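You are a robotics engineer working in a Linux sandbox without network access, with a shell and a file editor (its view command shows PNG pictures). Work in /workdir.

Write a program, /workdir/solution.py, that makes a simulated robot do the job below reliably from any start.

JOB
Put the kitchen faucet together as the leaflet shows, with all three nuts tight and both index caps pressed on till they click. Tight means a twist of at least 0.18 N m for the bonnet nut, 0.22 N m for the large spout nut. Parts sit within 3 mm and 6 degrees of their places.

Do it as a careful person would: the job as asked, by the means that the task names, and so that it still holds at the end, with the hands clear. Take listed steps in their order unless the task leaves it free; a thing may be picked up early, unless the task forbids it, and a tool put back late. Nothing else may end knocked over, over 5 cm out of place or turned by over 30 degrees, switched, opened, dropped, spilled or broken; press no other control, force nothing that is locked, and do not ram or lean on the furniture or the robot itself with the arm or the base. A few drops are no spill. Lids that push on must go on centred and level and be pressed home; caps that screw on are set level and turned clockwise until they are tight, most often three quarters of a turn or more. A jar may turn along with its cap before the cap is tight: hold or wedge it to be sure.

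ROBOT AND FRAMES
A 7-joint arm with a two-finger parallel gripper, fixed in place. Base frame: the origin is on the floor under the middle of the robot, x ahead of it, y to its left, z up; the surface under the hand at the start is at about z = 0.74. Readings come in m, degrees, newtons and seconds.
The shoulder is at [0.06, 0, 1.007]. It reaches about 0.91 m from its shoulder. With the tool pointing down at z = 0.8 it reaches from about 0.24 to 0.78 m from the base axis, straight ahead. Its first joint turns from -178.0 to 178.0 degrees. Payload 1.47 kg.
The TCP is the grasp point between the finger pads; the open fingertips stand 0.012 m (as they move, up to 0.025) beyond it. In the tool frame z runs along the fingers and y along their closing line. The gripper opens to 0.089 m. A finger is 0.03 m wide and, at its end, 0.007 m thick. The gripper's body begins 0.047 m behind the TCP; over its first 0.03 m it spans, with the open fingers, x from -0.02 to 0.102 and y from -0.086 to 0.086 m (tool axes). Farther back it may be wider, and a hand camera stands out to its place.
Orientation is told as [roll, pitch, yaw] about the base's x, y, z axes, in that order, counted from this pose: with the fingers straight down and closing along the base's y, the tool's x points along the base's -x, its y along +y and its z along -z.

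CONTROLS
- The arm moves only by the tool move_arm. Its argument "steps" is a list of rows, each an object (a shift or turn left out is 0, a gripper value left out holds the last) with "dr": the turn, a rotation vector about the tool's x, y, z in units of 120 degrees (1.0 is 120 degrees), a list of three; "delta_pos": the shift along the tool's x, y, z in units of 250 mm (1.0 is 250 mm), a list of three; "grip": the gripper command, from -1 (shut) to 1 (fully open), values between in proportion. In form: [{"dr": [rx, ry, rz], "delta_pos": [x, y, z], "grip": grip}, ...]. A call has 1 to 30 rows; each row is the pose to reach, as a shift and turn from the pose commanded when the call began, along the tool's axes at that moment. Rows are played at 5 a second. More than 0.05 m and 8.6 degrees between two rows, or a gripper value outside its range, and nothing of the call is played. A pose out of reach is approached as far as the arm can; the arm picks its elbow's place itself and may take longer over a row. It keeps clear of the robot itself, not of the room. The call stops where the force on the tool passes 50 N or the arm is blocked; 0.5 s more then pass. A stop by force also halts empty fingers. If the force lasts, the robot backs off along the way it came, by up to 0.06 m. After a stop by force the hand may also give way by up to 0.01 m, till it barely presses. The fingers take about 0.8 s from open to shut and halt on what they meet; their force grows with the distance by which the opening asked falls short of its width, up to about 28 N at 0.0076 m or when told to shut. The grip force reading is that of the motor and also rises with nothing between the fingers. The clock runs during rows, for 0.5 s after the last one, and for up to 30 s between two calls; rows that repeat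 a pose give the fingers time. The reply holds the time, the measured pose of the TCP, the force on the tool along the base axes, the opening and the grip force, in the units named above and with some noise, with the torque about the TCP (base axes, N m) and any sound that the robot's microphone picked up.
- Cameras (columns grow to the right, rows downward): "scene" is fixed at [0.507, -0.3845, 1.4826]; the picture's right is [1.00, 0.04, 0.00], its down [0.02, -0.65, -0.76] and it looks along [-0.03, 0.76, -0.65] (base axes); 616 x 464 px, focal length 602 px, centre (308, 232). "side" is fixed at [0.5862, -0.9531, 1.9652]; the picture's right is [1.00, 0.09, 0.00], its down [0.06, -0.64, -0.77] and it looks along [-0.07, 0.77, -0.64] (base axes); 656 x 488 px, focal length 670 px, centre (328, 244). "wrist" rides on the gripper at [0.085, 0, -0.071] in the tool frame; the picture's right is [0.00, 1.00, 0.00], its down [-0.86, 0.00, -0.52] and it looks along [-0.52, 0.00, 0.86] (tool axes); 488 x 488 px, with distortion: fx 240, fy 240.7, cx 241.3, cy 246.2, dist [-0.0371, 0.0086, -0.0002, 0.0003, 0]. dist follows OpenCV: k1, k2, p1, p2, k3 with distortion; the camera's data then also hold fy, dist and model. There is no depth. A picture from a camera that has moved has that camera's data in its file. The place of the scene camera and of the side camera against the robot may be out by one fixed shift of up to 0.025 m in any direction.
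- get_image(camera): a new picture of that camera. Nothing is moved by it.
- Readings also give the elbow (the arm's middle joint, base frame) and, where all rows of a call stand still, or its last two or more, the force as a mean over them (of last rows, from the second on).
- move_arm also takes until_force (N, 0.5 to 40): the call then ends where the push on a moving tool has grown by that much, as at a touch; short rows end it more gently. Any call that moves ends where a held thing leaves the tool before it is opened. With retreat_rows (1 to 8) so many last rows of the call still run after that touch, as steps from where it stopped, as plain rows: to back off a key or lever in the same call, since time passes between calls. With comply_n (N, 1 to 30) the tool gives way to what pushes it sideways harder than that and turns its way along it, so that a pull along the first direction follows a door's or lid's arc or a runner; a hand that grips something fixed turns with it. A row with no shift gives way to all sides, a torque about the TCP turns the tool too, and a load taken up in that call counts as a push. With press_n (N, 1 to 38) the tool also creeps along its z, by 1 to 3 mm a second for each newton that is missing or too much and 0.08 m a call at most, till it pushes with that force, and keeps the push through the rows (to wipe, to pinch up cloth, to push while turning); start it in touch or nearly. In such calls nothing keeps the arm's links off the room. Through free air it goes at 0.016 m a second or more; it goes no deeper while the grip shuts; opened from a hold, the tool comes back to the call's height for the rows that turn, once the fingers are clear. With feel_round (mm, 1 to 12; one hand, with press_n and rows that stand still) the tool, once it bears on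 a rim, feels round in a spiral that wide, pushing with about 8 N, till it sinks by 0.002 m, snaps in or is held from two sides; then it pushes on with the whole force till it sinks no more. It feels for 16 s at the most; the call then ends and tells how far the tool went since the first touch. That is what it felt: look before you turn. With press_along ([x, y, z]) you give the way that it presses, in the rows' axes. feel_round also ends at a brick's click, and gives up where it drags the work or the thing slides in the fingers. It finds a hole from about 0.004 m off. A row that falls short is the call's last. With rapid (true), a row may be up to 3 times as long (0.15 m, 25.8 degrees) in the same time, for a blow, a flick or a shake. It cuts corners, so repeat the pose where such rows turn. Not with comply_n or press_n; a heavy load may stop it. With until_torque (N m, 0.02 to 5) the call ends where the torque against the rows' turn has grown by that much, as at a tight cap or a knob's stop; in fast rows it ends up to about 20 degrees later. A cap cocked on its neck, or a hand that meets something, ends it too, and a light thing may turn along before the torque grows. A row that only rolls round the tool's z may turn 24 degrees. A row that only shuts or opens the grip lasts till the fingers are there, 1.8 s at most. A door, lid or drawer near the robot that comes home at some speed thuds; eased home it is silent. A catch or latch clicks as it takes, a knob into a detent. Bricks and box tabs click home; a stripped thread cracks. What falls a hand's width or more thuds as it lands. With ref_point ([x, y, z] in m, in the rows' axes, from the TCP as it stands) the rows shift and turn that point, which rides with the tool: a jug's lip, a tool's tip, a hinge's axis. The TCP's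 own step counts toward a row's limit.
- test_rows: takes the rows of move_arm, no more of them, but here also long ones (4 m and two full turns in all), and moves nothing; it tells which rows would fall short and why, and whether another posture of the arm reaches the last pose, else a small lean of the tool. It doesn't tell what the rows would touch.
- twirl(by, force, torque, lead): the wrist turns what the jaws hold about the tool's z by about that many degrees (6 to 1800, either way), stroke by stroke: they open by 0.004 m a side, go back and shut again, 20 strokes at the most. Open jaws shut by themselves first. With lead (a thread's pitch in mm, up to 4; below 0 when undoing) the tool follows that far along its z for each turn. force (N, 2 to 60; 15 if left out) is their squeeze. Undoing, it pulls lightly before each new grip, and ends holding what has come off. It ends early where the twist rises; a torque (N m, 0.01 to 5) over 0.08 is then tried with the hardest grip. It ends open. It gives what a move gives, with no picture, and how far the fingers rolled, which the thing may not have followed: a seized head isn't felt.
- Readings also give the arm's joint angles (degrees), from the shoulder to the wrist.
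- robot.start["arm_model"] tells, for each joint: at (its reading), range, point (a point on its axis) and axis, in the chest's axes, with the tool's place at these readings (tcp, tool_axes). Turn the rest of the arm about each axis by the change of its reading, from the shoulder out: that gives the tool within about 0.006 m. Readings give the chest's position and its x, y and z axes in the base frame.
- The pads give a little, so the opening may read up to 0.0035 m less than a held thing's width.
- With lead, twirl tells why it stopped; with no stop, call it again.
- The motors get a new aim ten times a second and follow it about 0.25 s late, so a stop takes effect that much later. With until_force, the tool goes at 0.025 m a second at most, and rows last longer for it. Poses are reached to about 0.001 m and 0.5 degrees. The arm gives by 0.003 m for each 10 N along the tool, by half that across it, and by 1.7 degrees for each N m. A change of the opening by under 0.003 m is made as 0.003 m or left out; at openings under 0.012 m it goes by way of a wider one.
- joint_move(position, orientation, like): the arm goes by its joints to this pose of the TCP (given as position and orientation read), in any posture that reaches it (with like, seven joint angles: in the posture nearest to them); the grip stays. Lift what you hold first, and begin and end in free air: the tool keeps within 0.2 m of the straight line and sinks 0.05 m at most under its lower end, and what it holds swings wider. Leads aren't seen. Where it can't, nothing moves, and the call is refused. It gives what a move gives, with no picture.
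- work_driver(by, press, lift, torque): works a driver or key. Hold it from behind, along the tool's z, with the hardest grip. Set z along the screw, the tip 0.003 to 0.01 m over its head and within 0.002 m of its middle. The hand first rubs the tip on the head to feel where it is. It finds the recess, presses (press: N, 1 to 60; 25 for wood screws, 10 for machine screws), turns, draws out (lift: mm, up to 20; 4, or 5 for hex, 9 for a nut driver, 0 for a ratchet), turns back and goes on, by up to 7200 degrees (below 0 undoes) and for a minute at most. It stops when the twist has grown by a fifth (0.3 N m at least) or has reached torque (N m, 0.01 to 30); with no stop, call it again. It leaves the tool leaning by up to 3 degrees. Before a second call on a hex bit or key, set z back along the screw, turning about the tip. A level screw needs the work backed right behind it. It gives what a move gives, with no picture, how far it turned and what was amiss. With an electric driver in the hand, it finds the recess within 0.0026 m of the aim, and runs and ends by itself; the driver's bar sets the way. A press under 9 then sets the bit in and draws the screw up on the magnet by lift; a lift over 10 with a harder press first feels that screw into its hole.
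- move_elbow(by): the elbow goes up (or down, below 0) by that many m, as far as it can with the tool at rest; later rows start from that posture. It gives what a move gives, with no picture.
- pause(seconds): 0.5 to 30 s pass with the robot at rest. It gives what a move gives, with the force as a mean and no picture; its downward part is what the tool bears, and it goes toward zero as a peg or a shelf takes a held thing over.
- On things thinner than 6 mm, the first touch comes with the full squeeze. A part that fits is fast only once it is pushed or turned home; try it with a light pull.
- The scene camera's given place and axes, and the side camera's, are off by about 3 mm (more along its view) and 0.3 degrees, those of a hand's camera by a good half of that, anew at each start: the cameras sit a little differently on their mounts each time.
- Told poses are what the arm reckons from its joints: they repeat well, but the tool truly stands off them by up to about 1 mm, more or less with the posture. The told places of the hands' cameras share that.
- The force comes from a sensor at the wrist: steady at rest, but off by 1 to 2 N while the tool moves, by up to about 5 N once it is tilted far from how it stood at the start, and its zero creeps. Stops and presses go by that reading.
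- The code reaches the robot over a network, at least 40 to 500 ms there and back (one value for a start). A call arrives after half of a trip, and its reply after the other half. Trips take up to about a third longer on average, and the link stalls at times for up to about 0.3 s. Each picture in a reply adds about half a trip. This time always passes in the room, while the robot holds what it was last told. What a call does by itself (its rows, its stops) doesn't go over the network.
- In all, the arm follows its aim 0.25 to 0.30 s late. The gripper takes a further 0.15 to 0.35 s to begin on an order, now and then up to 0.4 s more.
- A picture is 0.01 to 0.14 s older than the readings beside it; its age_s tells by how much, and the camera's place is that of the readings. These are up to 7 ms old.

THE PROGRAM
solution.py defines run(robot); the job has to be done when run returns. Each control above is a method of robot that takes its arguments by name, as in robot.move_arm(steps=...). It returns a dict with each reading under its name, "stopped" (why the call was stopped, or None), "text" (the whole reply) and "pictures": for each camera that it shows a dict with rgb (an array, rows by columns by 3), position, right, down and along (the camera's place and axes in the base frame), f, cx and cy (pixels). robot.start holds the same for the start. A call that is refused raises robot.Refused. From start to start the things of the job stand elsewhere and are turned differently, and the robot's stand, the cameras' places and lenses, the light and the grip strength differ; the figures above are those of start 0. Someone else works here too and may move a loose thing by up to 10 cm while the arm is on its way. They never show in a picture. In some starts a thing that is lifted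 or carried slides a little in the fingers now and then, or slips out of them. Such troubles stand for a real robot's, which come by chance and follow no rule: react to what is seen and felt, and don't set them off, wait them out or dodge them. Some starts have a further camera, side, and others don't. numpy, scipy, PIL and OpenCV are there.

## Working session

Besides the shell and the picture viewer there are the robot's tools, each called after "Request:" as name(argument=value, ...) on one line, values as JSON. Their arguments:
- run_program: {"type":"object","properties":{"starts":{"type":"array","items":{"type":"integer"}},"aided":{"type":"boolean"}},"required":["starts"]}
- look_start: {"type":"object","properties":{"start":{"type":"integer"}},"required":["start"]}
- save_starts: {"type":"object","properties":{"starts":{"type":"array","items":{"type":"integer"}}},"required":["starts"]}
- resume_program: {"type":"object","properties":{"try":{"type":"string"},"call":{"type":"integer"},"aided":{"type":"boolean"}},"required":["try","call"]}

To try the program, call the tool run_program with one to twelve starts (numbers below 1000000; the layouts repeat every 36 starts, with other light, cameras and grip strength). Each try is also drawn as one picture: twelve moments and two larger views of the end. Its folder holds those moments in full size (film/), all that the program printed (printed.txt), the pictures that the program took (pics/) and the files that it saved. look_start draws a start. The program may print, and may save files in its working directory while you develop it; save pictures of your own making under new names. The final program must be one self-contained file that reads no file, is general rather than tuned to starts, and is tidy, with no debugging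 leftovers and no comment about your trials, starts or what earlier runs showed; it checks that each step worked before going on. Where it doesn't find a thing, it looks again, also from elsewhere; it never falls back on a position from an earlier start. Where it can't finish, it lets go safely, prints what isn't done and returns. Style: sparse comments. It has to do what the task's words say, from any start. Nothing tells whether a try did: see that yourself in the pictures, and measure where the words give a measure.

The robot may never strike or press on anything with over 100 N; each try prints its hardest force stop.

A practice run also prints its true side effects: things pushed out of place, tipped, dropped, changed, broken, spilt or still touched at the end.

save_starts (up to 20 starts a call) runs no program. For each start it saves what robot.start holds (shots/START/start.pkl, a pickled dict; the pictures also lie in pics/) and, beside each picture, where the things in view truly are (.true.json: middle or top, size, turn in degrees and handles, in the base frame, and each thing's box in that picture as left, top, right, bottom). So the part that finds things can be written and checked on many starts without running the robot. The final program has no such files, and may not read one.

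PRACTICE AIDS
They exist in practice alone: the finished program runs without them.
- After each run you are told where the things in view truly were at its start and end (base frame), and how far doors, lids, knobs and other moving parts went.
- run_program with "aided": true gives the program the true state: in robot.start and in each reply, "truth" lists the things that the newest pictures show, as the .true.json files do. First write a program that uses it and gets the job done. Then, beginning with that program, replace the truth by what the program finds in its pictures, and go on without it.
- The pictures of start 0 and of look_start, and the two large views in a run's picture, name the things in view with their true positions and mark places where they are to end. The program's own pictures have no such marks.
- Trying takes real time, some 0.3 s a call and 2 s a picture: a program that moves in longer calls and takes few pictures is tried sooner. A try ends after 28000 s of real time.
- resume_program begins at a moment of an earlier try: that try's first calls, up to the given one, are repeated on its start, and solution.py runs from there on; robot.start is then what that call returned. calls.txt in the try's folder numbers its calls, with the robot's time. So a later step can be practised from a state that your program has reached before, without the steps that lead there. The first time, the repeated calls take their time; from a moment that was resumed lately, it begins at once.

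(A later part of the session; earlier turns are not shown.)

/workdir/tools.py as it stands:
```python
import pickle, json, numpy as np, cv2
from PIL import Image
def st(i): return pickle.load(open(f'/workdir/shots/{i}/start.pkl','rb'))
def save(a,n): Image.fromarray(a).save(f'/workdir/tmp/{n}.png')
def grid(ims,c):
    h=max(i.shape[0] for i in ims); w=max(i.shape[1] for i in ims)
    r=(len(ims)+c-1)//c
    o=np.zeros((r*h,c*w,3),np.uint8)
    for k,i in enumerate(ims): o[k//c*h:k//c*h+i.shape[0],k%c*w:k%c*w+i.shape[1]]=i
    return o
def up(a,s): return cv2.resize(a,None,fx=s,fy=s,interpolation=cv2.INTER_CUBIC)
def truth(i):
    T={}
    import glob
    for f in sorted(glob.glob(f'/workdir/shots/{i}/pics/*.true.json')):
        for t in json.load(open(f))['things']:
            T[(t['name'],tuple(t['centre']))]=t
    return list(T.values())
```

View /workdir/tmp/a.png

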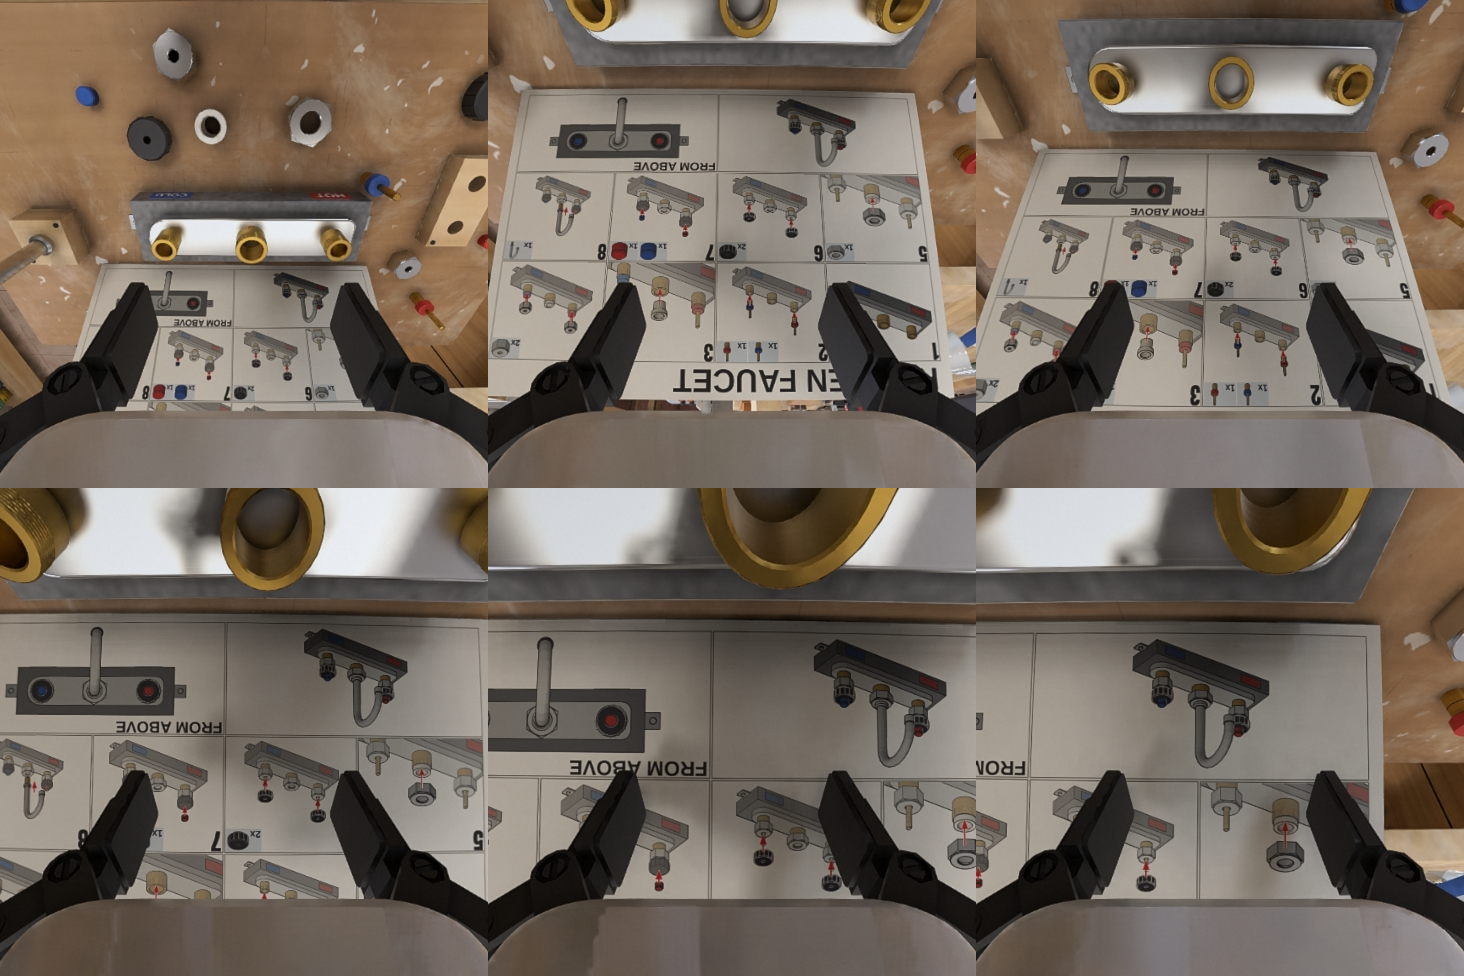

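```bash
cd /workdir; python3 -c "
from tools import *
L=lambda n: np.array(Image.open(f'runs/004_start0/pics/{n}_wrist.png').convert('RGB'))[::-1,::-1].copy()
save(grid([up(L('005')[80:410,20:488],3.4)],1),'a')
save(grid([up(L('012')[190:360,:],3.2),up(L('014')[80:360,:],3.2)],1),'b')
"
```

```text
(no output)
```

View /workdir/tmp/a.png

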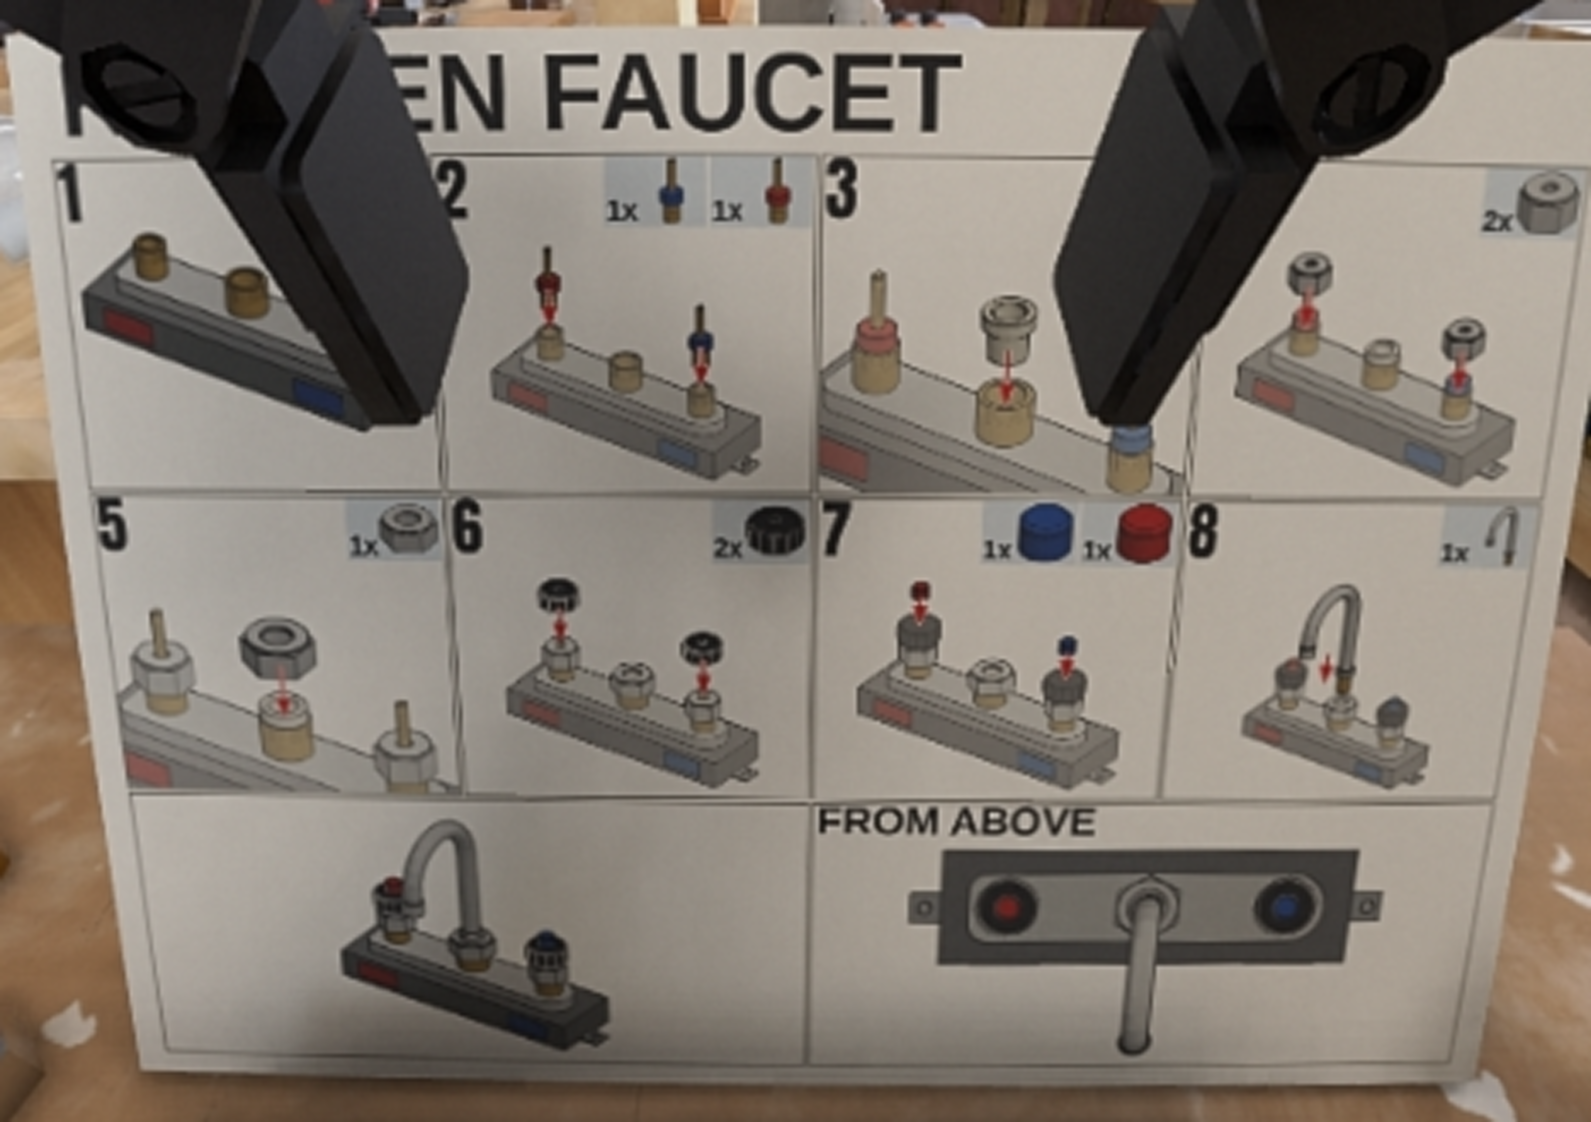

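```bash
cd /workdir; cat > lib0.py <<'E'
import numpy as np, pickle, time
from scipy.spatial.transform import Rotation as Rot
R0=np.diag([-1.,1,-1])
def rot(o): return Rot.from_euler('xyz',o,degrees=True).as_matrix()@R0
def ori(R): return Rot.from_matrix(R@R0).as_euler('xyz',degrees=True)
def Rz(a): return Rot.from_euler('z',a,degrees=True).as_matrix()
def Ry(a): return Rot.from_euler('y',a,degrees=True).as_matrix()
def Rx(a): return Rot.from_euler('x',a,degrees=True).as_matrix()
def hand(az,tilt=0):
    # camera side towards az; tilt>0: fingers point towards az
    return Rz(az)@np.diag([1.,-1,-1])@Ry(tilt)
class A:
    def __init__(s,robot):
        s.r=robot; s.took(robot.start)
    def took(s,o):
        s.o=o; s.p=np.array(o['position']); s.R=rot(o['orientation']); s.q=np.array(o['joint angles'])
        return o
    def rows(s,p,R,grip=None,step=0.04,ang=8,hold=0):
        d=s.R.T@(np.array(p)-s.p); w=Rot.from_matrix(s.R.T@R).as_rotvec(degrees=True)
        n=max(1,int(np.ceil(max(np.linalg.norm(d)/step,np.linalg.norm(w)/ang))))
        out=[]
        for k in list(range(1,n+1))+[n]*hold:
            r={'dr':(w*k/n/120).tolist(),'delta_pos':(d*k/n/.25).tolist()}
            if grip is not None: r['grip']=grip
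            out.append(r)
        return out
    def go(s,p,R=None,grip=None,step=0.04,ang=8,hold=0,show=True,**kw):
        R=s.R if R is None else R
        for _ in range(4):
            rows=s.rows(p,R,grip,step,ang,hold)
            o=s.took(s.r.move_arm(steps=rows[:30],**kw))
            if o['stopped'] or len(rows)<=30: break
        if show: s.show('go %s %s'%(np.round(p,4),kw))
        return o
    def fine(s,p,R=None,show=True):
        R=s.R if R is None else R
        for k in range(4):
            s.go(p,R,hold=1,show=False)
            e=np.linalg.norm(s.p-p); a=Rot.from_matrix(s.R.T@R).magnitude()*57.3
            if e<0.0003 and a<0.2 or s.o['stopped']: break
        if show: s.show('fine %d %s'%(k,np.round(p,4)))
    def grip(s,w,n=1):
        s.took(s.r.move_arm(steps=[{'grip':float(np.clip(w/0.0445-1,-1,1))}]*n)); s.show('grip %.3f'%w)
    def call(s,name,**kw):
        o=s.took(getattr(s.r,name)(**kw)); s.show(name+str({k:v for k,v in kw.items() if k!='steps'})); return o
    def show(s,tag=''):
        o=s.o
        extra=[l for l in o['text'].split('\n') if not l.startswith(('time','position','orientation','force:','ft_torque','width','grasp_force','joint angles','elbow','chest','joints allow'))]
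        print(tag,'| t',o['time'],'p',o['position'],'o',o['orientation'],'F',o['force'],'T',o['ft_torque'],'w',o['width'],o['grasp_force'],'q',np.round(s.q).astype(int).tolist(),'stop',o['stopped'],extra)
    def pic(s,name=None,cam='wrist'):
        o=s.r.get_image(camera=cam)
        if name: pickle.dump((o,s.p,s.R),open(name+'.pkl','wb'))
        return o
def frame(robot):
    S=[t for t in robot.start['truth'] if 'goose' in t['name']][0]
    y=S['yaw']; an=np.radians(y); R=np.array([[np.cos(an),np.sin(an)],[-np.sin(an),np.cos(an)]])
    return y,lambda u,v,z: np.append((np.array([u,v])-[0.27,-0.1])@R+S['centre'][:2],z)
E
cat > solution.py <<'E'
import sys; sys.path.insert(0,'/workdir')
from lib0 import *
def run(robot):
    a=A(robot)
    y,W=frame(robot)
    T=robot.start['truth']
    p=W(0,-0.2,1.08); az=np.degrees(np.arctan2(p[1],p[0]-.06))
    a.call('joint_move',position=p.tolist(),orientation=ori(hand(y+90)).tolist(),like=[az,0,0,100,0,90,0])
    a.pic('hand0','scene')
    a.go(W(0,-0.2,0.98),hand(y+90),hold=1); a.pic('s0')
    c=W(-0.011,-0.066,0)
    for k,(d,z,off) in enumerate([(0,0.93,0),(0,0.87,0),(60,0.87,0),(120,0.87,0),(-60,0.87,0),(-120,0.87,0)]):
        if k==4: a.go(c+[0,0,z],hand(y+90),hold=1)
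        a.go(c+[0,0,z],hand(y+90+d),hold=1); a.pic('p%d'%k)
        if k in(2,4): a.pic('hand%d'%k,'scene')
    a.go(c+[0,0,0.9],hand(y+90),hold=1)
    a.fine(W(-0.111,-0.066,0.86),hand(y+90)); a.pic('p6')
    a.fine(W(0.089,-0.066,0.86),hand(y+90)); a.pic('p7')
    for k,t in enumerate(T):
        if t['name'] in('cold cartridge','spout bushing','large spout nut','cold index cap') or (t['name'] in('bonnet nut','faucet knob') and t['centre'][1]<0.2):
            n=t['name'].split()[-1]+t['name'][0]
            q=np.array(t['centre'])
            a.go([a.p[0],a.p[1],0.9])
            a.go([q[0],q[1],0.9],hand(y+90))
            q[2]=t['foot_top_z'][1]+0.03
            a.go(q+[0,0,0.02],hand(y+90+30),hold=1); a.pic(n+'0')
            a.go(q+[0,0,0.02],hand(y+180),hold=1); a.pic(n+'1')
            if 'cap' in n: continue
            a.go(q+[0,0,0.02],hand(y+180,-25),hold=1); a.pic(n+'2')
            a.go(q+[0,0,0.02],hand(y+180),hold=1)
    a.go([a.p[0],a.p[1],1.02])
    a.go(W(0.2,-0.15,1.02),hand(y+90),hold=1); a.pic('sp0')
    a.go(W(0.1,-0.1,1.0),hand(y+180),hold=1); a.pic('sp1')
    a.go(W(0.12,-0.1,0.93),hand(y+180,-25),hold=1); a.pic('sp2')
E
```

```text
(no output)
```

Request:
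run_program(starts=[0], aided=true)

```text
start 0: the program ran to its end; ended at 123 s after 88 calls; force stops 0; side effects: none; picture: runs/005_start0/film.png
truly, at the start (base frame, m): hot cartridge middle [0.434, 0.635, 0.777], turned -82.0 degrees; faucet knob middle [0.247, 0.4, 0.752], turned -109.0 degrees; cold cartridge middle [0.389, 0.391, 0.777], turned -98.0 degrees; faucet knob middle [0.546, 0.166, 0.752], turned 4.0 degrees; spout bushing middle [0.484, 0.208, 0.756], turned 122.0 degrees; gooseneck spout middle [0.71, 0.101, 0.852], turned -45.0 degrees; bonnet nut middle [0.417, 0.547, 0.752], turned -176.0 degrees; hot index cap middle [0.306, 0.603, 0.747], turned 79.0 degrees; bonnet nut middle [0.464, 0.14, 0.752], turned -40.0 degrees; cold index cap middle [0.56, 0.09, 0.747], turned -165.0 degrees; large spout nut middle [0.405, 0.283, 0.751], turned -150.0 degrees; faucet leaflet middle [0.677, 0.431, 0.873], turned -45.0 degrees
truly, at the end (base frame, m): hot cartridge middle [0.434, 0.635, 0.777], turned -82.0 degrees; faucet knob middle [0.247, 0.4, 0.752], turned -109.0 degrees; cold cartridge middle [0.389, 0.391, 0.777], turned -98.0 degrees; faucet knob middle [0.546, 0.166, 0.752], turned 4.0 degrees; spout bushing middle [0.484, 0.208, 0.756], turned 122.0 degrees; gooseneck spout middle [0.71, 0.101, 0.852], turned -45.0 degrees; bonnet nut middle [0.417, 0.547, 0.752], turned -176.0 degrees; hot index cap middle [0.306, 0.603, 0.747], turned 79.0 degrees; bonnet nut middle [0.464, 0.14, 0.752], turned -40.0 degrees; cold index cap middle [0.56, 0.09, 0.747], turned -165.0 degrees; large spout nut middle [0.405, 0.283, 0.751], turned -150.0 degrees; faucet leaflet middle [0.677, 0.431, 0.873], turned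 -45.0 degrees
truly, parts that move: vise jaw slides from 0 (shut) to 33 (open) mm: 0 at the start, 0 to 0 on the way, 0 at the end
4] o [0.4, 0.1, -45.0] F [0.4, 0.0, 0.0] T [0.01, 0.05, 0.01] w 0.0888 0.1 q [12, -3, 7, 133, 1, 50, -117] stop None []
go [0.56 0.09 0.9 ] {} | t 94.3 p [0.5605, 0.0905, 0.9002] o [0.1, -0.2, -135.1] F [0.1, 0.3, 0.2] T [-0.04, 0.02, 0.0] w 0.0888 0.0 q [10, 12, 0, 114, 0, 54, -34] stop None []
go [0.56  0.09  0.804] {} | t 96.1 p [0.5597, 0.0899, 0.8043] o [0.1, 0.3, -105.0] F [0.4, 0.4, 0.5] T [-0.06, 0.06, 0.0] w 0.0888 0.0 q [9, 20, 1, 120, 0, 40, -65] stop None []
go [0.56  0.09  0.804] {} | t 98.9 p [0.5602, 0.0897, 0.8044] o [-0.3, -0.1, -45.0] F [0.3, 0.1, 0.4] T [-0.02, 0.04, 0.0] w 0.0888 0.1 q [-1, 21, 11, 119, -7, 41, -120] stop None []
go [0.5602 0.0897 0.9   ] {} | t 100.5 p [0.5595, 0.0897, 0.8994] o [-0.3, -0.1, -45.0] F [0.2, 0.2, -0.1] T [-0.03, 0.03, 0.0] w 0.0888 0.0 q [-2, 12, 13, 114, -4, 54, -122] stop None []
go [0.405 0.283 0.9  ] {} | t 103.6 p [0.405, 0.2822, 0.8997] o [0.1, 0.0, -134.9] F [0.2, 0.0, 0.0] T [0.0, 0.03, 0.01] w 0.0888 0.1 q [16, 0, 23, 128, 0, 51, -6] stop None []
go [0.405 0.283 0.812] {} | t 105.4 p [0.4047, 0.2836, 0.8117] o [0.2, -0.1, -104.7] F [0.3, -0.3, 0.4] T [0.04, 0.05, 0.01] w 0.0888 0.2 q [16, 11, 23, 133, -7, 37, -30] stop None []
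go [0.405 0.283 0.812] {} | t 108.2 p [0.4055, 0.2829, 0.8126] o [0.0, 0.3, -45.3] F [0.1, 0.3, 0.1] T [-0.06, 0.02, 0.0] w 0.0888 0.1 q [9, 12, 30, 133, -9, 37, -89] stop None []
go [0.405 0.283 0.812] {} | t 110.2 p [0.4051, 0.2834, 0.8122] o [0.1, -24.8, -45.2] F [0.5, -0.2, 0.0] T [0.02, 0.07, -0.01] w 0.0888 0.0 q [24, 14, 25, 130, -43, 48, -54] stop None []
go [0.405 0.283 0.812] {} | t 112.1 p [0.4052, 0.2828, 0.8123] o [0.2, -0.4, -44.6] F [-0.2, 0.1, 0.3] T [-0.02, -0.03, 0.0] w 0.0888 0.0 q [9, 12, 30, 133, -10, 37, -88] stop None []
go [0.4052 0.2828 1.02  ] {} | t 114.0 p [0.4057, 0.2826, 1.0199] o [0.0, -0.3, -44.6] F [0.4, -0.1, 0.1] T [0.01, 0.05, 0.01] w 0.0888 0.1 q [8, -7, 30, 115, 3, 71, -99] stop None []
go [0.6251 0.1151 1.02  ] {} | t 117.3 p [0.6254, 0.1145, 1.0188] o [0.1, 0.0, -135.2] F [0.1, 0.2, 0.1] T [-0.03, 0.02, 0.0] w 0.0888 0.1 q [-1, 21, 15, 82, -6, 78, -30] stop None []
go [0.5898 0.2212 1.    ] {} | t 120.9 p [0.5889, 0.2209, 1.0005] o [-0.1, 0.2, -45.0] F [0.4, 0.0, 0.4] T [-0.01, 0.07, 0.01] w 0.0888 0.1 q [-1, 22, 30, 86, -11, 75, -105] stop None []
go [0.6039 0.2071 0.93  ] {} | t 123.0 p [0.6044, 0.2076, 0.9304] o [-0.1, -24.8, -44.9] F [0.2, -0.3, 0.2] T [0.05, 0.04, 0.01] w 0.0888 0.0 q [8, 20, 24, 102, -38, 58, -85] stop None []
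```

```bash
cd /workdir; cat >> tools.py <<'E'
def pk(run,n):
    import glob
    d=glob.glob(f'/workdir/runs/{run:03d}_*')[0]
    o,p,R=pickle.load(open(f'{d}/{n}.pkl','rb'))
    c=list(o['pictures'].values())[0]; c['p']=p; c['R']=R; c['truth']=o.get('truth')
    return c
E
sed -n 1,16p runs/005_start0/printed.txt | cut -c1-260; python3 -c "
from tools import *
save(grid([pk(5,n)['rgb'][:400] for n in ['s0','p0','p1','p2','p3','p6','sp0','sp1','sp2']],3),'a')
save(grid([up(pk(5,n+k)['rgb'][90:290,140:340],1.5) for k in '02' for n in ['cartridgec','bushings','nutb','nutl','knobf']]+[up(pk(5,'capc1')['rgb'][90:290,140:340],1.5)],5),'b')
save(grid([up(pk(5,n)['rgb'][0:300,100:450],1.6) for n in ['hand0','hand2','hand4']],3),'c')
"
```

```text
joint_move{'position': [0.44837049096097736, 0.22120815280171308, 1.08], 'orientation': [0.0, 0.0, -135.0], 'like': [np.float64(29.66498371016173), 0, 0, 100, 0, 90, 0]} | t 3.1 p [0.4489, 0.221, 1.0802] o [0.1, -0.2, -135.0] F [0.6, -0.1, 0.1] T [-0.01, 0.08,
go [0.4484 0.2212 0.98  ] {} | t 4.9 p [0.4476, 0.2216, 0.9799] o [0.0, 0.3, -135.0] F [0.3, 0.2, 0.2] T [-0.03, 0.06, 0.0] w 0.0888 0.1 q [41, -5, -11, 120, -1, 64, -14] stop None []
go [0.5353 0.3237 0.93  ] {} | t 7.0 p [0.5349, 0.3242, 0.9291] o [-0.1, 0.0, -135.0] F [-0.2, -0.1, 0.2] T [0.0, -0.02, 0.0] w 0.0888 0.0 q [44, 22, -11, 94, 5, 64, -14] stop None []
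go [0.5353 0.3237 0.87  ] {} | t 8.7 p [0.5361, 0.3233, 0.8701] o [-0.1, -0.1, -135.1] F [0.4, -0.1, 0.3] T [0.01, 0.05, 0.0] w 0.0888 0.1 q [43, 26, -10, 99, 6, 56, -14] stop None []
go [0.5353 0.3237 0.87  ] {} | t 11.5 p [0.5357, 0.3237, 0.8704] o [0.1, -0.2, -75.0] F [0.4, 0.0, 0.2] T [-0.01, 0.06, -0.01] w 0.0888 0.1 q [34, 26, 0, 99, 0, 55, -70] stop None []
go [0.5353 0.3237 0.87  ] {} | t 14.5 p [0.5343, 0.3238, 0.8698] o [-0.1, 0.0, -15.0] F [0.0, 0.0, 0.0] T [-0.01, 0.0, -0.01] w 0.0888 0.1 q [26, 26, 9, 99, -5, 55, -127] stop None []
go [0.5353 0.3237 0.87  ] {} | t 18.9 p [0.5362, 0.3236, 0.8705] o [-0.2, 0.2, -134.8] F [0.0, 0.2, 0.3] T [-0.04, 0.0, 0.01] w 0.0888 0.1 q [42, 26, -10, 99, 6, 55, -15] stop None []
go [0.5353 0.3237 0.87  ] {} | t 21.5 p [0.5353, 0.3237, 0.87] o [0.0, -0.1, 164.8] F [0.4, 0.1, 0.0] T [-0.01, 0.06, 0.01] w 0.0888 0.0 q [52, 27, -21, 99, 11, 56, 42] stop None []
go [0.5353 0.3237 0.87  ] {} | t 24.6 p [0.5349, 0.3242, 0.8697] o [0.1, 0.1, 104.9] F [0.3, 0.3, 0.1] T [-0.04, 0.04, 0.01] w 0.0888 0.1 q [60, 29, -30, 99, 17, 57, 99] stop None []
go [0.5353 0.3237 0.9   ] {} | t 28.9 p [0.5355, 0.3231, 0.9] o [0.2, 0.1, -134.8] F [0.2, -0.1, 0.2] T [0.01, 0.03, 0.0] w 0.0888 0.2 q [43, 24, -11, 97, 5, 59, -14] stop None []
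fine 3 [0.4646 0.3944 0.86  ] | t 33.8 p [0.465, 0.3947, 0.8603] o [0.4, 0.0, -135.0] F [0.3, 0.1, 0.6] T [-0.02, 0.05, 0.0] w 0.0888 0.0 q [51, 25, -8, 102, 4, 53, -3] stop None []
fine 3 [0.6061 0.253  0.86  ] | t 39.4 p [0.6062, 0.2527, 0.8604] o [0.6, 0.0, -134.6] F [0.3, 0.0, 0.1] T [-0.01, 0.04, 0.0] w 0.0888 0.1 q [35, 32, -13, 92, 7, 57, -25] stop None []
go [0.6062 0.2527 0.9   ] {} | t 40.6 p [0.6061, 0.2526, 0.8993] o [0.5, 0.0, -134.6] F [-0.1, 0.5, -0.2] T [-0.07, -0.02, 0.0] w 0.0888 0.0 q [35, 29, -13, 89, 7, 62, -24] stop None []
go [0.389 0.391 0.9  ] {} | t 42.8 p [0.3887, 0.3918, 0.9016] o [0.0, 0.2, -135.2] F [0.1, 0.1, 0.0] T [-0.02, 0.03, 0.0] w 0.0888 0.1 q [54, 12, -4, 114, 1, 54, 4] stop None []
go [0.389 0.391 0.864] {} | t 44.5 p [0.39, 0.3901, 0.8635] o [-0.2, -0.1, -104.9] F [0.5, 0.0, 0.2] T [0.01, 0.08, 0.01] w 0.0888 0.1 q [50, 15, 0, 116, 0, 49, -26] stop None []
go [0.389 0.391 0.864] {} | t 47.3 p [0.3894, 0.3917, 0.8638] o [-0.1, -0.2, -44.9] F [0.4, 0.2, 0.2] T [-0.03, 0.06, 0.0] w 0.0888 0.1 q [46, 15, 4, 116, -2, 49, -84] stop None []
```

View /workdir/tmp/a.png

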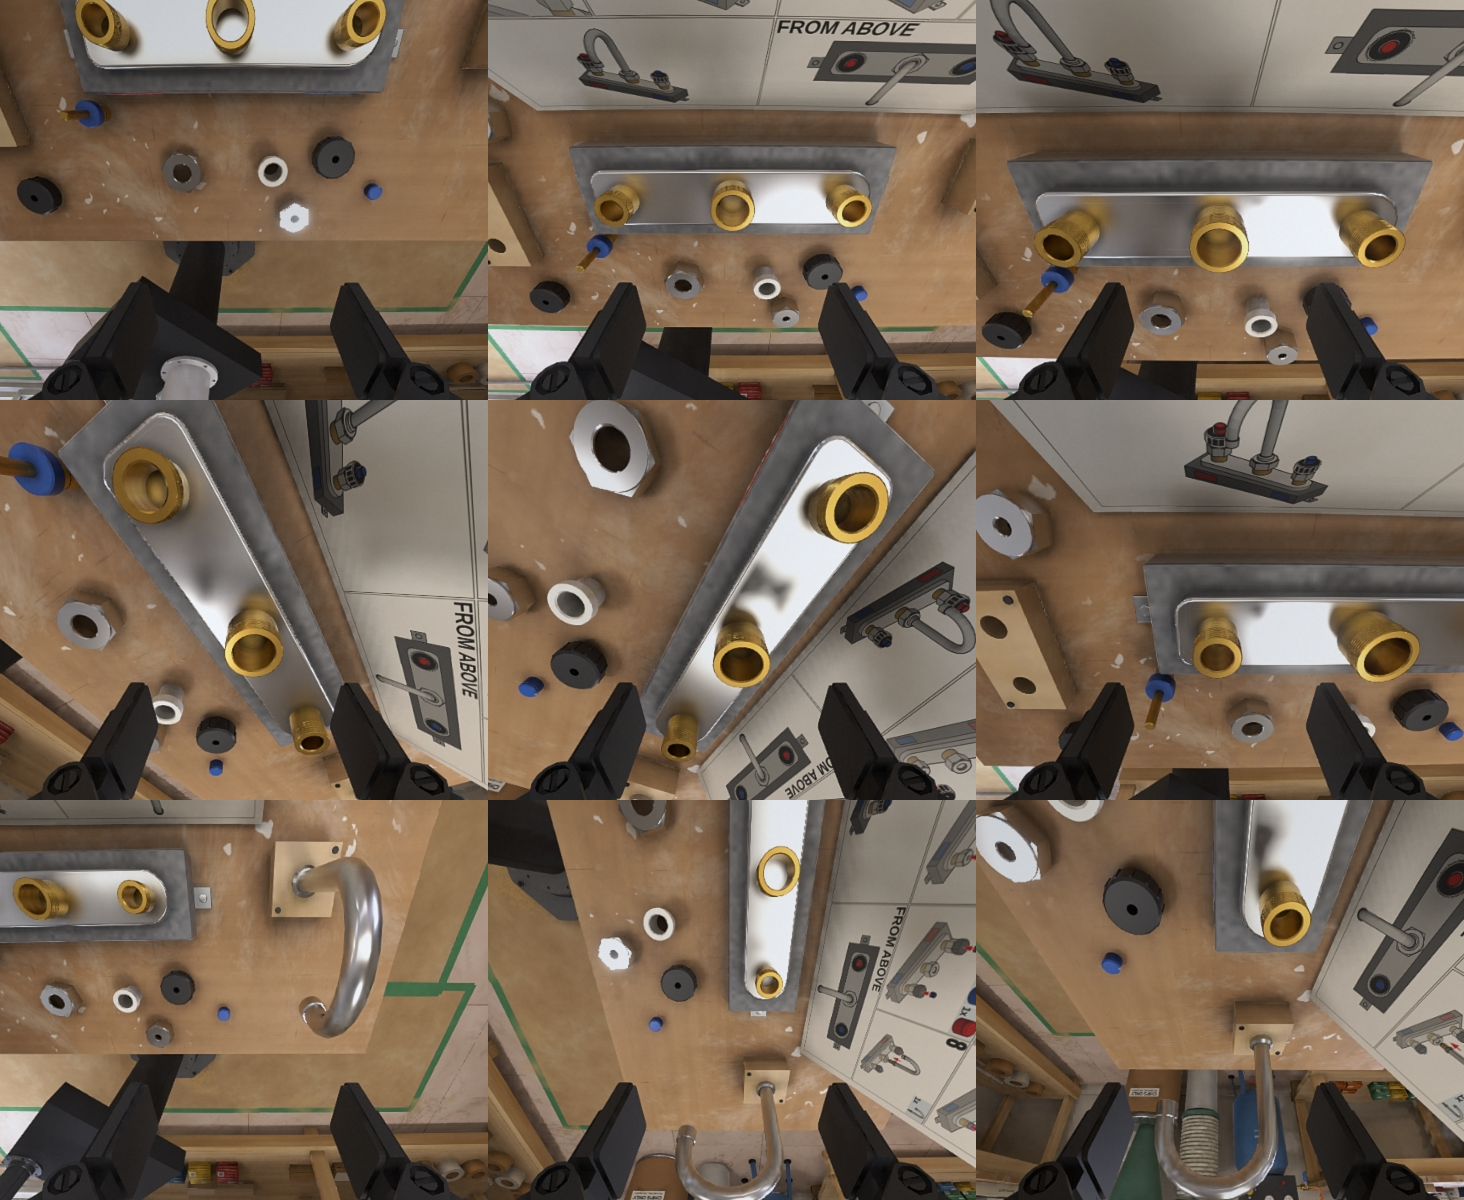

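View /workdir/tmp/b.png

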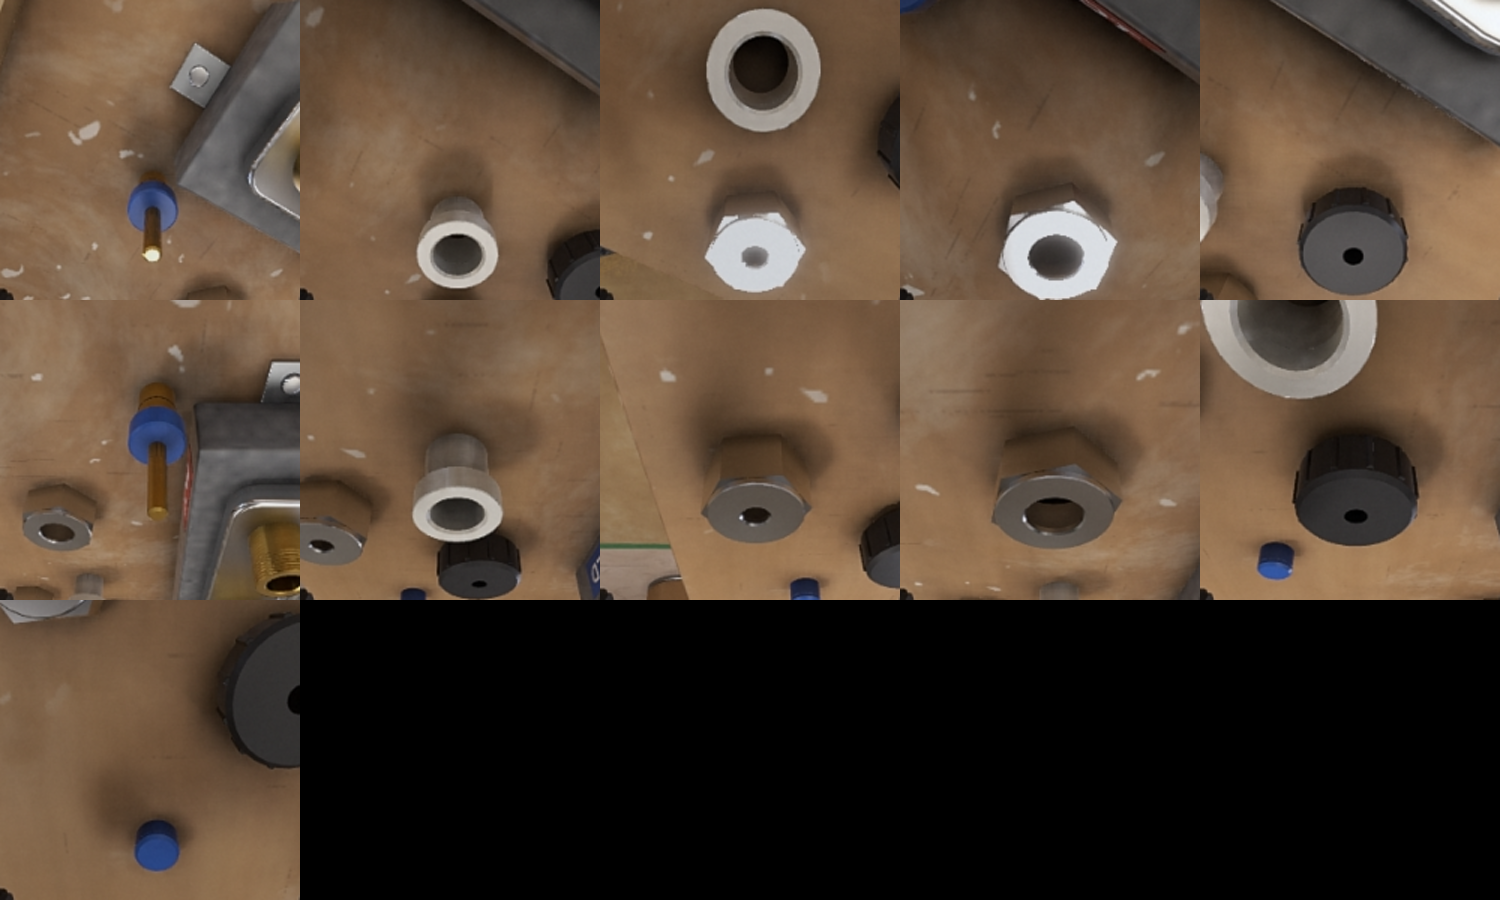

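View /workdir/tmp/c.png

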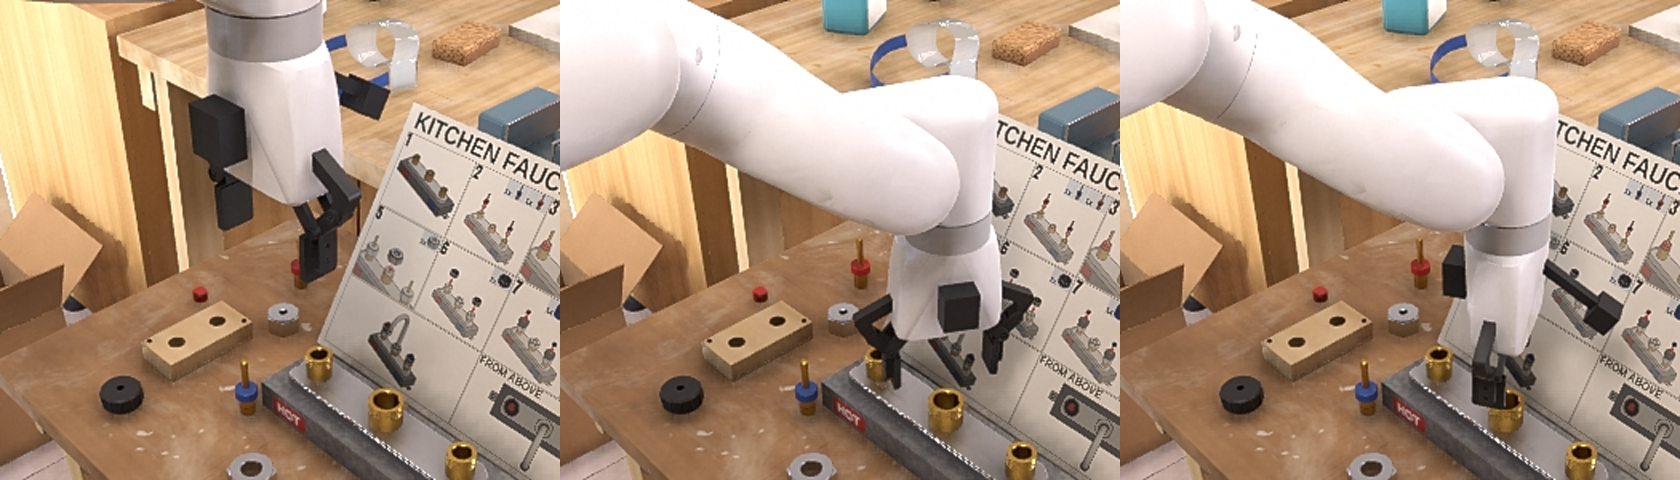

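```bash
cd /workdir; cat > vis0.py <<'E'
import numpy as np, cv2
from scipy.spatial.transform import Rotation as Rot
from scipy.optimize import least_squares
from scipy.ndimage import map_coordinates
class View:
    def __init__(s,c):
        s.rgb=c['rgb']; s.img=cv2.GaussianBlur(c['rgb'].astype('f4'),(0,0),0.6)
        s.p0=np.array(c['position']); s.R0=Rot.from_matrix(np.c_[c['right'],c['down'],c['along']]).as_matrix()
        s.f=np.array([c['f'],c.get('fy',c['f'])]); s.c=np.array([c['cx'],c['cy']]); s.d=np.array(c.get('dist',np.zeros(5)))
        s.tp,s.tR=c.get('p'),c.get('R')
        s.set(np.zeros(6))
    def set(s,cal):
        s.p=s.p0+s.R0@cal[:3]; s.R=s.R0@Rot.from_rotvec(cal[3:]).as_matrix()
    def px(s,P):
        q=(P-s.p)@s.R; x,y=q[...,0]/q[...,2],q[...,1]/q[...,2]; r=x*x+y*y; k1,k2,p1,p2,k3=s.d
        g=1+r*(k1+r*(k2+r*k3))
        return np.stack([x*g+2*p1*x*y+p2*(r+2*x*x),y*g+p1*(r+2*y*y)+2*p2*x*y],-1)*s.f+s.c
    def ray(s,u):
        K=np.array([[s.f[0],0,s.c[0]],[0,s.f[1],s.c[1]],[0,0,1]])
        n=cv2.undistortPoints(np.array(u,float).reshape(-1,1,2),K,s.d).reshape(-1,2)
        return np.c_[n,np.ones(len(n))]@s.R.T
    def on(s,u,z):
        d=s.ray(u); return s.p+d*((z-s.p[2])/d[:,2])[:,None]
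    def flat(s,c,half,res):
        g=np.arange(-half,half,res); X,Y=np.meshgrid(g,-g)
        u=s.px(np.stack([X+c[0],Y+c[1],np.full_like(X,c[2])],-1)).astype('f4')
        return cv2.remap(s.rgb,u[...,0],u[...,1],cv2.INTER_CUBIC)
def tri(vs,us):
    A=np.zeros((3,3));b=np.zeros(3)
    for v,u in zip(vs,us):
        d=v.ray(u)[0]; d/=np.linalg.norm(d); M=np.eye(3)-np.outer(d,d); A+=M; b+=M@v.p
    return np.linalg.solve(A,b)
def circ(c,r,n=48):
    a=np.arange(n)*2*np.pi/n
    return np.array(c)+r*np.c_[np.cos(a),np.sin(a),0*a]
def edges(v,P,T,w):
    u=v.px(P); t=v.px(P+T*1e-4)-u; n=np.c_[t[:,1],-t[:,0]]; n/=np.linalg.norm(n,axis=1)[:,None]
    o=np.arange(-w-.5,w+.51,.25); S=(u[:,None]+n[:,None]*o[None,:,None])
    I=np.stack([map_coordinates(v.img[...,k],[S[...,1],S[...,0]],order=1,mode='nearest') for k in range(3)],-1)
    g=np.linalg.norm(I[:,4:]-I[:,:-4],axis=2); oo=o[2:-2]
    k=np.argmax(g*np.exp(-.5*(oo/w)**2),1); i=np.arange(len(k))
    m=np.maximum(g-.7*g[i,k][:,None],0)*(abs(oo[None]-oo[k][:,None])<=.8)
    off=(m*oo).sum(1)/(m.sum(1)+1e-9)
    ok=(g[i,k]>8)&(u.min(1)>3)&(u.max(1)<484)
    return u+n*off[:,None],n,ok*np.minimum(g[i,k]/25,1)
E
cat > m1.py <<'E'
from tools import *; from vis0 import *
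np.set_printoptions(precision=4,suppress=True,linewidth=150)
V=[View(pk(5,n)) for n in ['p0','p1','p2','p3','p4','p5','p6','p7']]
c=tri([V[0],V[1],V[2],V[3]],[(245,209),(243,245),(253,251),(253,262)])
h=tri([V[0],V[1],V[2]],[(126,208),(85,243),(143,86)])
k=tri([V[0],V[1],V[3]],[(363,208),(406,244),(191,347)])
print(c,h,k)
def rings(x):
    out=[]
    for j in range(3):
        for m in range(2):
            out.append((np.r_[x[2*j:2*j+2],x[6]],x[7+m+2*(j==1)]))
    return out
x=np.r_[h[:2],c[:2],k[:2],c[2],.0145,.010,.0165,.012,np.zeros(6)]
for w in [4,3,2,1.5,1.2,1.2]:
    E=[]
    for v in V:
        v.set(x[11:])
        e=[]
        for cc,r in rings(x):
            P=circ(cc,r); T=np.cross([0,0,1],P-cc)/r
            e.append(edges(v,P,T,w))
        E.append([np.concatenate(a) for a in zip(*e)])
    def res(x):
        P=np.concatenate([circ(*a) for a in rings(x)]); o=[]
        for v,(u,n,wt) in zip(V,E):
            v.set(x[11:]); o.append(((v.px(P)-u)*n).sum(1)*wt)
        return np.concatenate(o+[x[11:14]/.002*.5,x[14:]/.004*.5])
    s=least_squares(res,x,loss='cauchy',f_scale=.5,x_scale=1e-3); x=s.x
    print(x,np.median(abs(s.fun[s.fun!=0])))
ims=[]
for v in V[:6]:
    v.set(x[11:])
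    for j in (0,1):
        cc=np.r_[x[2*j:2*j+2],x[6]]
        im=v.flat(cc,.025,.0002)
        for m in range(2): cv2.circle(im,(125,125),int(round(x[7+m+2*(j==1)]/.0002)),(0,255,0),1)
        ims.append(im)
save(grid(ims,6),'a')
E
python3 m1.py
```

```text
[0.5417 0.3271 0.812 ] [0.4665 0.399  0.8061] [0.6142 0.2559 0.812 ]
[ 0.4683  0.3993  0.5408  0.3274  0.6128  0.2554  0.8147  0.0142  0.0095  0.0141  0.0134 -0.0005  0.0004 -0.0004  0.0028 -0.0026 -0.0004] 0.6435192326783407
[ 0.4688  0.3994  0.5406  0.3275  0.6124  0.2555  0.826   0.0142  0.01    0.0139  0.0139 -0.001   0.0054 -0.0094  0.0003 -0.0012  0.0005] 0.33058626182533063
[ 0.4688  0.3994  0.5406  0.3275  0.6124  0.2556  0.8236  0.0142  0.01    0.0139  0.0139 -0.001   0.0042 -0.0073  0.0009 -0.0011  0.0006] 0.26861993566000963
[ 0.4689  0.3994  0.5406  0.3275  0.6124  0.2556  0.8248  0.0141  0.01    0.0139  0.0139 -0.001   0.0048 -0.0083  0.001  -0.0013  0.0005] 0.25021590062592614
[ 0.4689  0.3994  0.5406  0.3275  0.6124  0.2556  0.8264  0.0141  0.01    0.0139  0.0139 -0.0009  0.0056 -0.0097  0.0008 -0.0016  0.0005] 0.24906515259479448
[ 0.4689  0.3994  0.5406  0.3275  0.6124  0.2556  0.8259  0.0141  0.01    0.0139  0.0139 -0.0009  0.0054 -0.0093  0.0009 -0.0017  0.0005] 0.24699109784693576
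```

View /workdir/tmp/a.png

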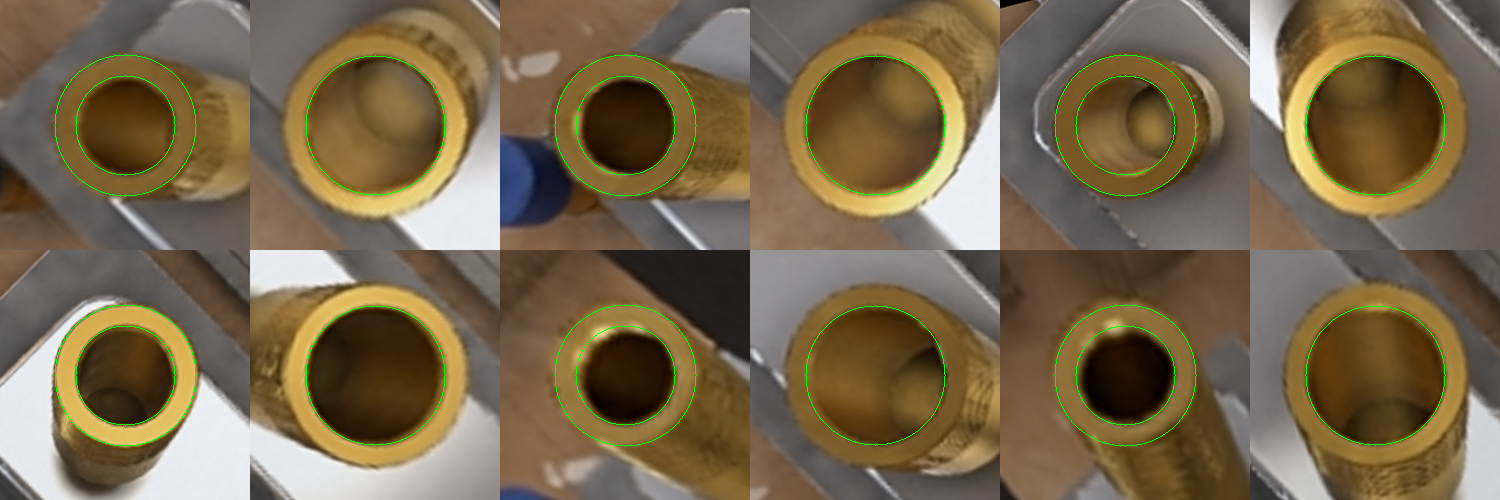

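```bash
cd /workdir; cat > m2.py <<'E'
from tools import *; from vis0 import *
np.set_printoptions(precision=4,suppress=True,linewidth=150)
cal=np.array([-0.0009,0.0001,-0.0002,0.0009,-0.0017,0.0005])
def side(v,c,half,z0,z1,res=.0002):
    d=np.array(c)-v.p[:2]; d/=np.linalg.norm(d); t=np.array([d[1],-d[0]])
    a,z=np.meshgrid(np.arange(-half,half,res),np.arange(z1,z0,-res))
    u=v.px(np.stack([c[0]+a*t[0],c[1]+a*t[1],z],-1)).astype('f4')
    im=cv2.remap(v.rgb,u[...,0],u[...,1],cv2.INTER_CUBIC)
    for zz in np.arange(0.74,z1,.01):
        k=int((z1-zz)/res); im[k:k+1,::6]=(0,255,0)
    for aa in np.arange(-.03,.031,.01):
        k=int((half+aa)/res)
        if 0<=k<im.shape[1]: im[::6,k]=(0,255,0)
    return im
P={'cartridgec':(0.389,0.391,.779),'bushings':(0.484,0.208,.772),'nutb':(0.464,0.14,.764),'nutl':(0.405,0.283,.762),'knobf':(0.546,0.166,.764),'capc':(0.56,0.09,.754)}
A=[];B=[]
for n,p in P.items():
    v=View(pk(5,n+('2' if n!='capc' else '1'))); v.set(cal); A.append(side(v,p[:2],.03,.725,.83))
    v=View(pk(5,n+'1')); v.set(cal); im=v.flat(p,.03,.0002)
    im[::50,::6]=(0,255,0); im[::6,::50]=(0,255,0); B.append(im)
save(np.vstack([grid(A,6),grid(B,6)]),'a')
v=View(pk(5,'sp2')); v.set(cal)
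c=np.array([0.71,0.101]); t=np.array([1,1])/2**.5
a,z=np.meshgrid(np.arange(-.1,.1,.0004),np.arange(.99,.72,-.0004))
ims=[]
for n in ['sp1','sp2']:
    v=View(pk(5,n)); v.set(cal)
    u=v.px(np.stack([c[0]+a*t[0],c[1]+a*t[1],z],-1)).astype('f4')
    im=cv2.remap(v.rgb,u[...,0],u[...,1],cv2.INTER_CUBIC); im[::25,::6]=(0,255,0); im[::6,::25]=(0,255,0); ims.append(im)
v=View(st(0)['pictures']['scene'])
u=v.px(np.stack([c[0]+a*t[0],c[1]+a*t[1],z],-1)).astype('f4')
im=cv2.remap(v.rgb,u[...,0],u[...,1],cv2.INTER_CUBIC); im[::25,::6]=(0,255,0); im[::6,::25]=(0,255,0); ims.append(im)
save(grid(ims,3),'b')
E
python3 m2.py
```

```text
(no output)
```

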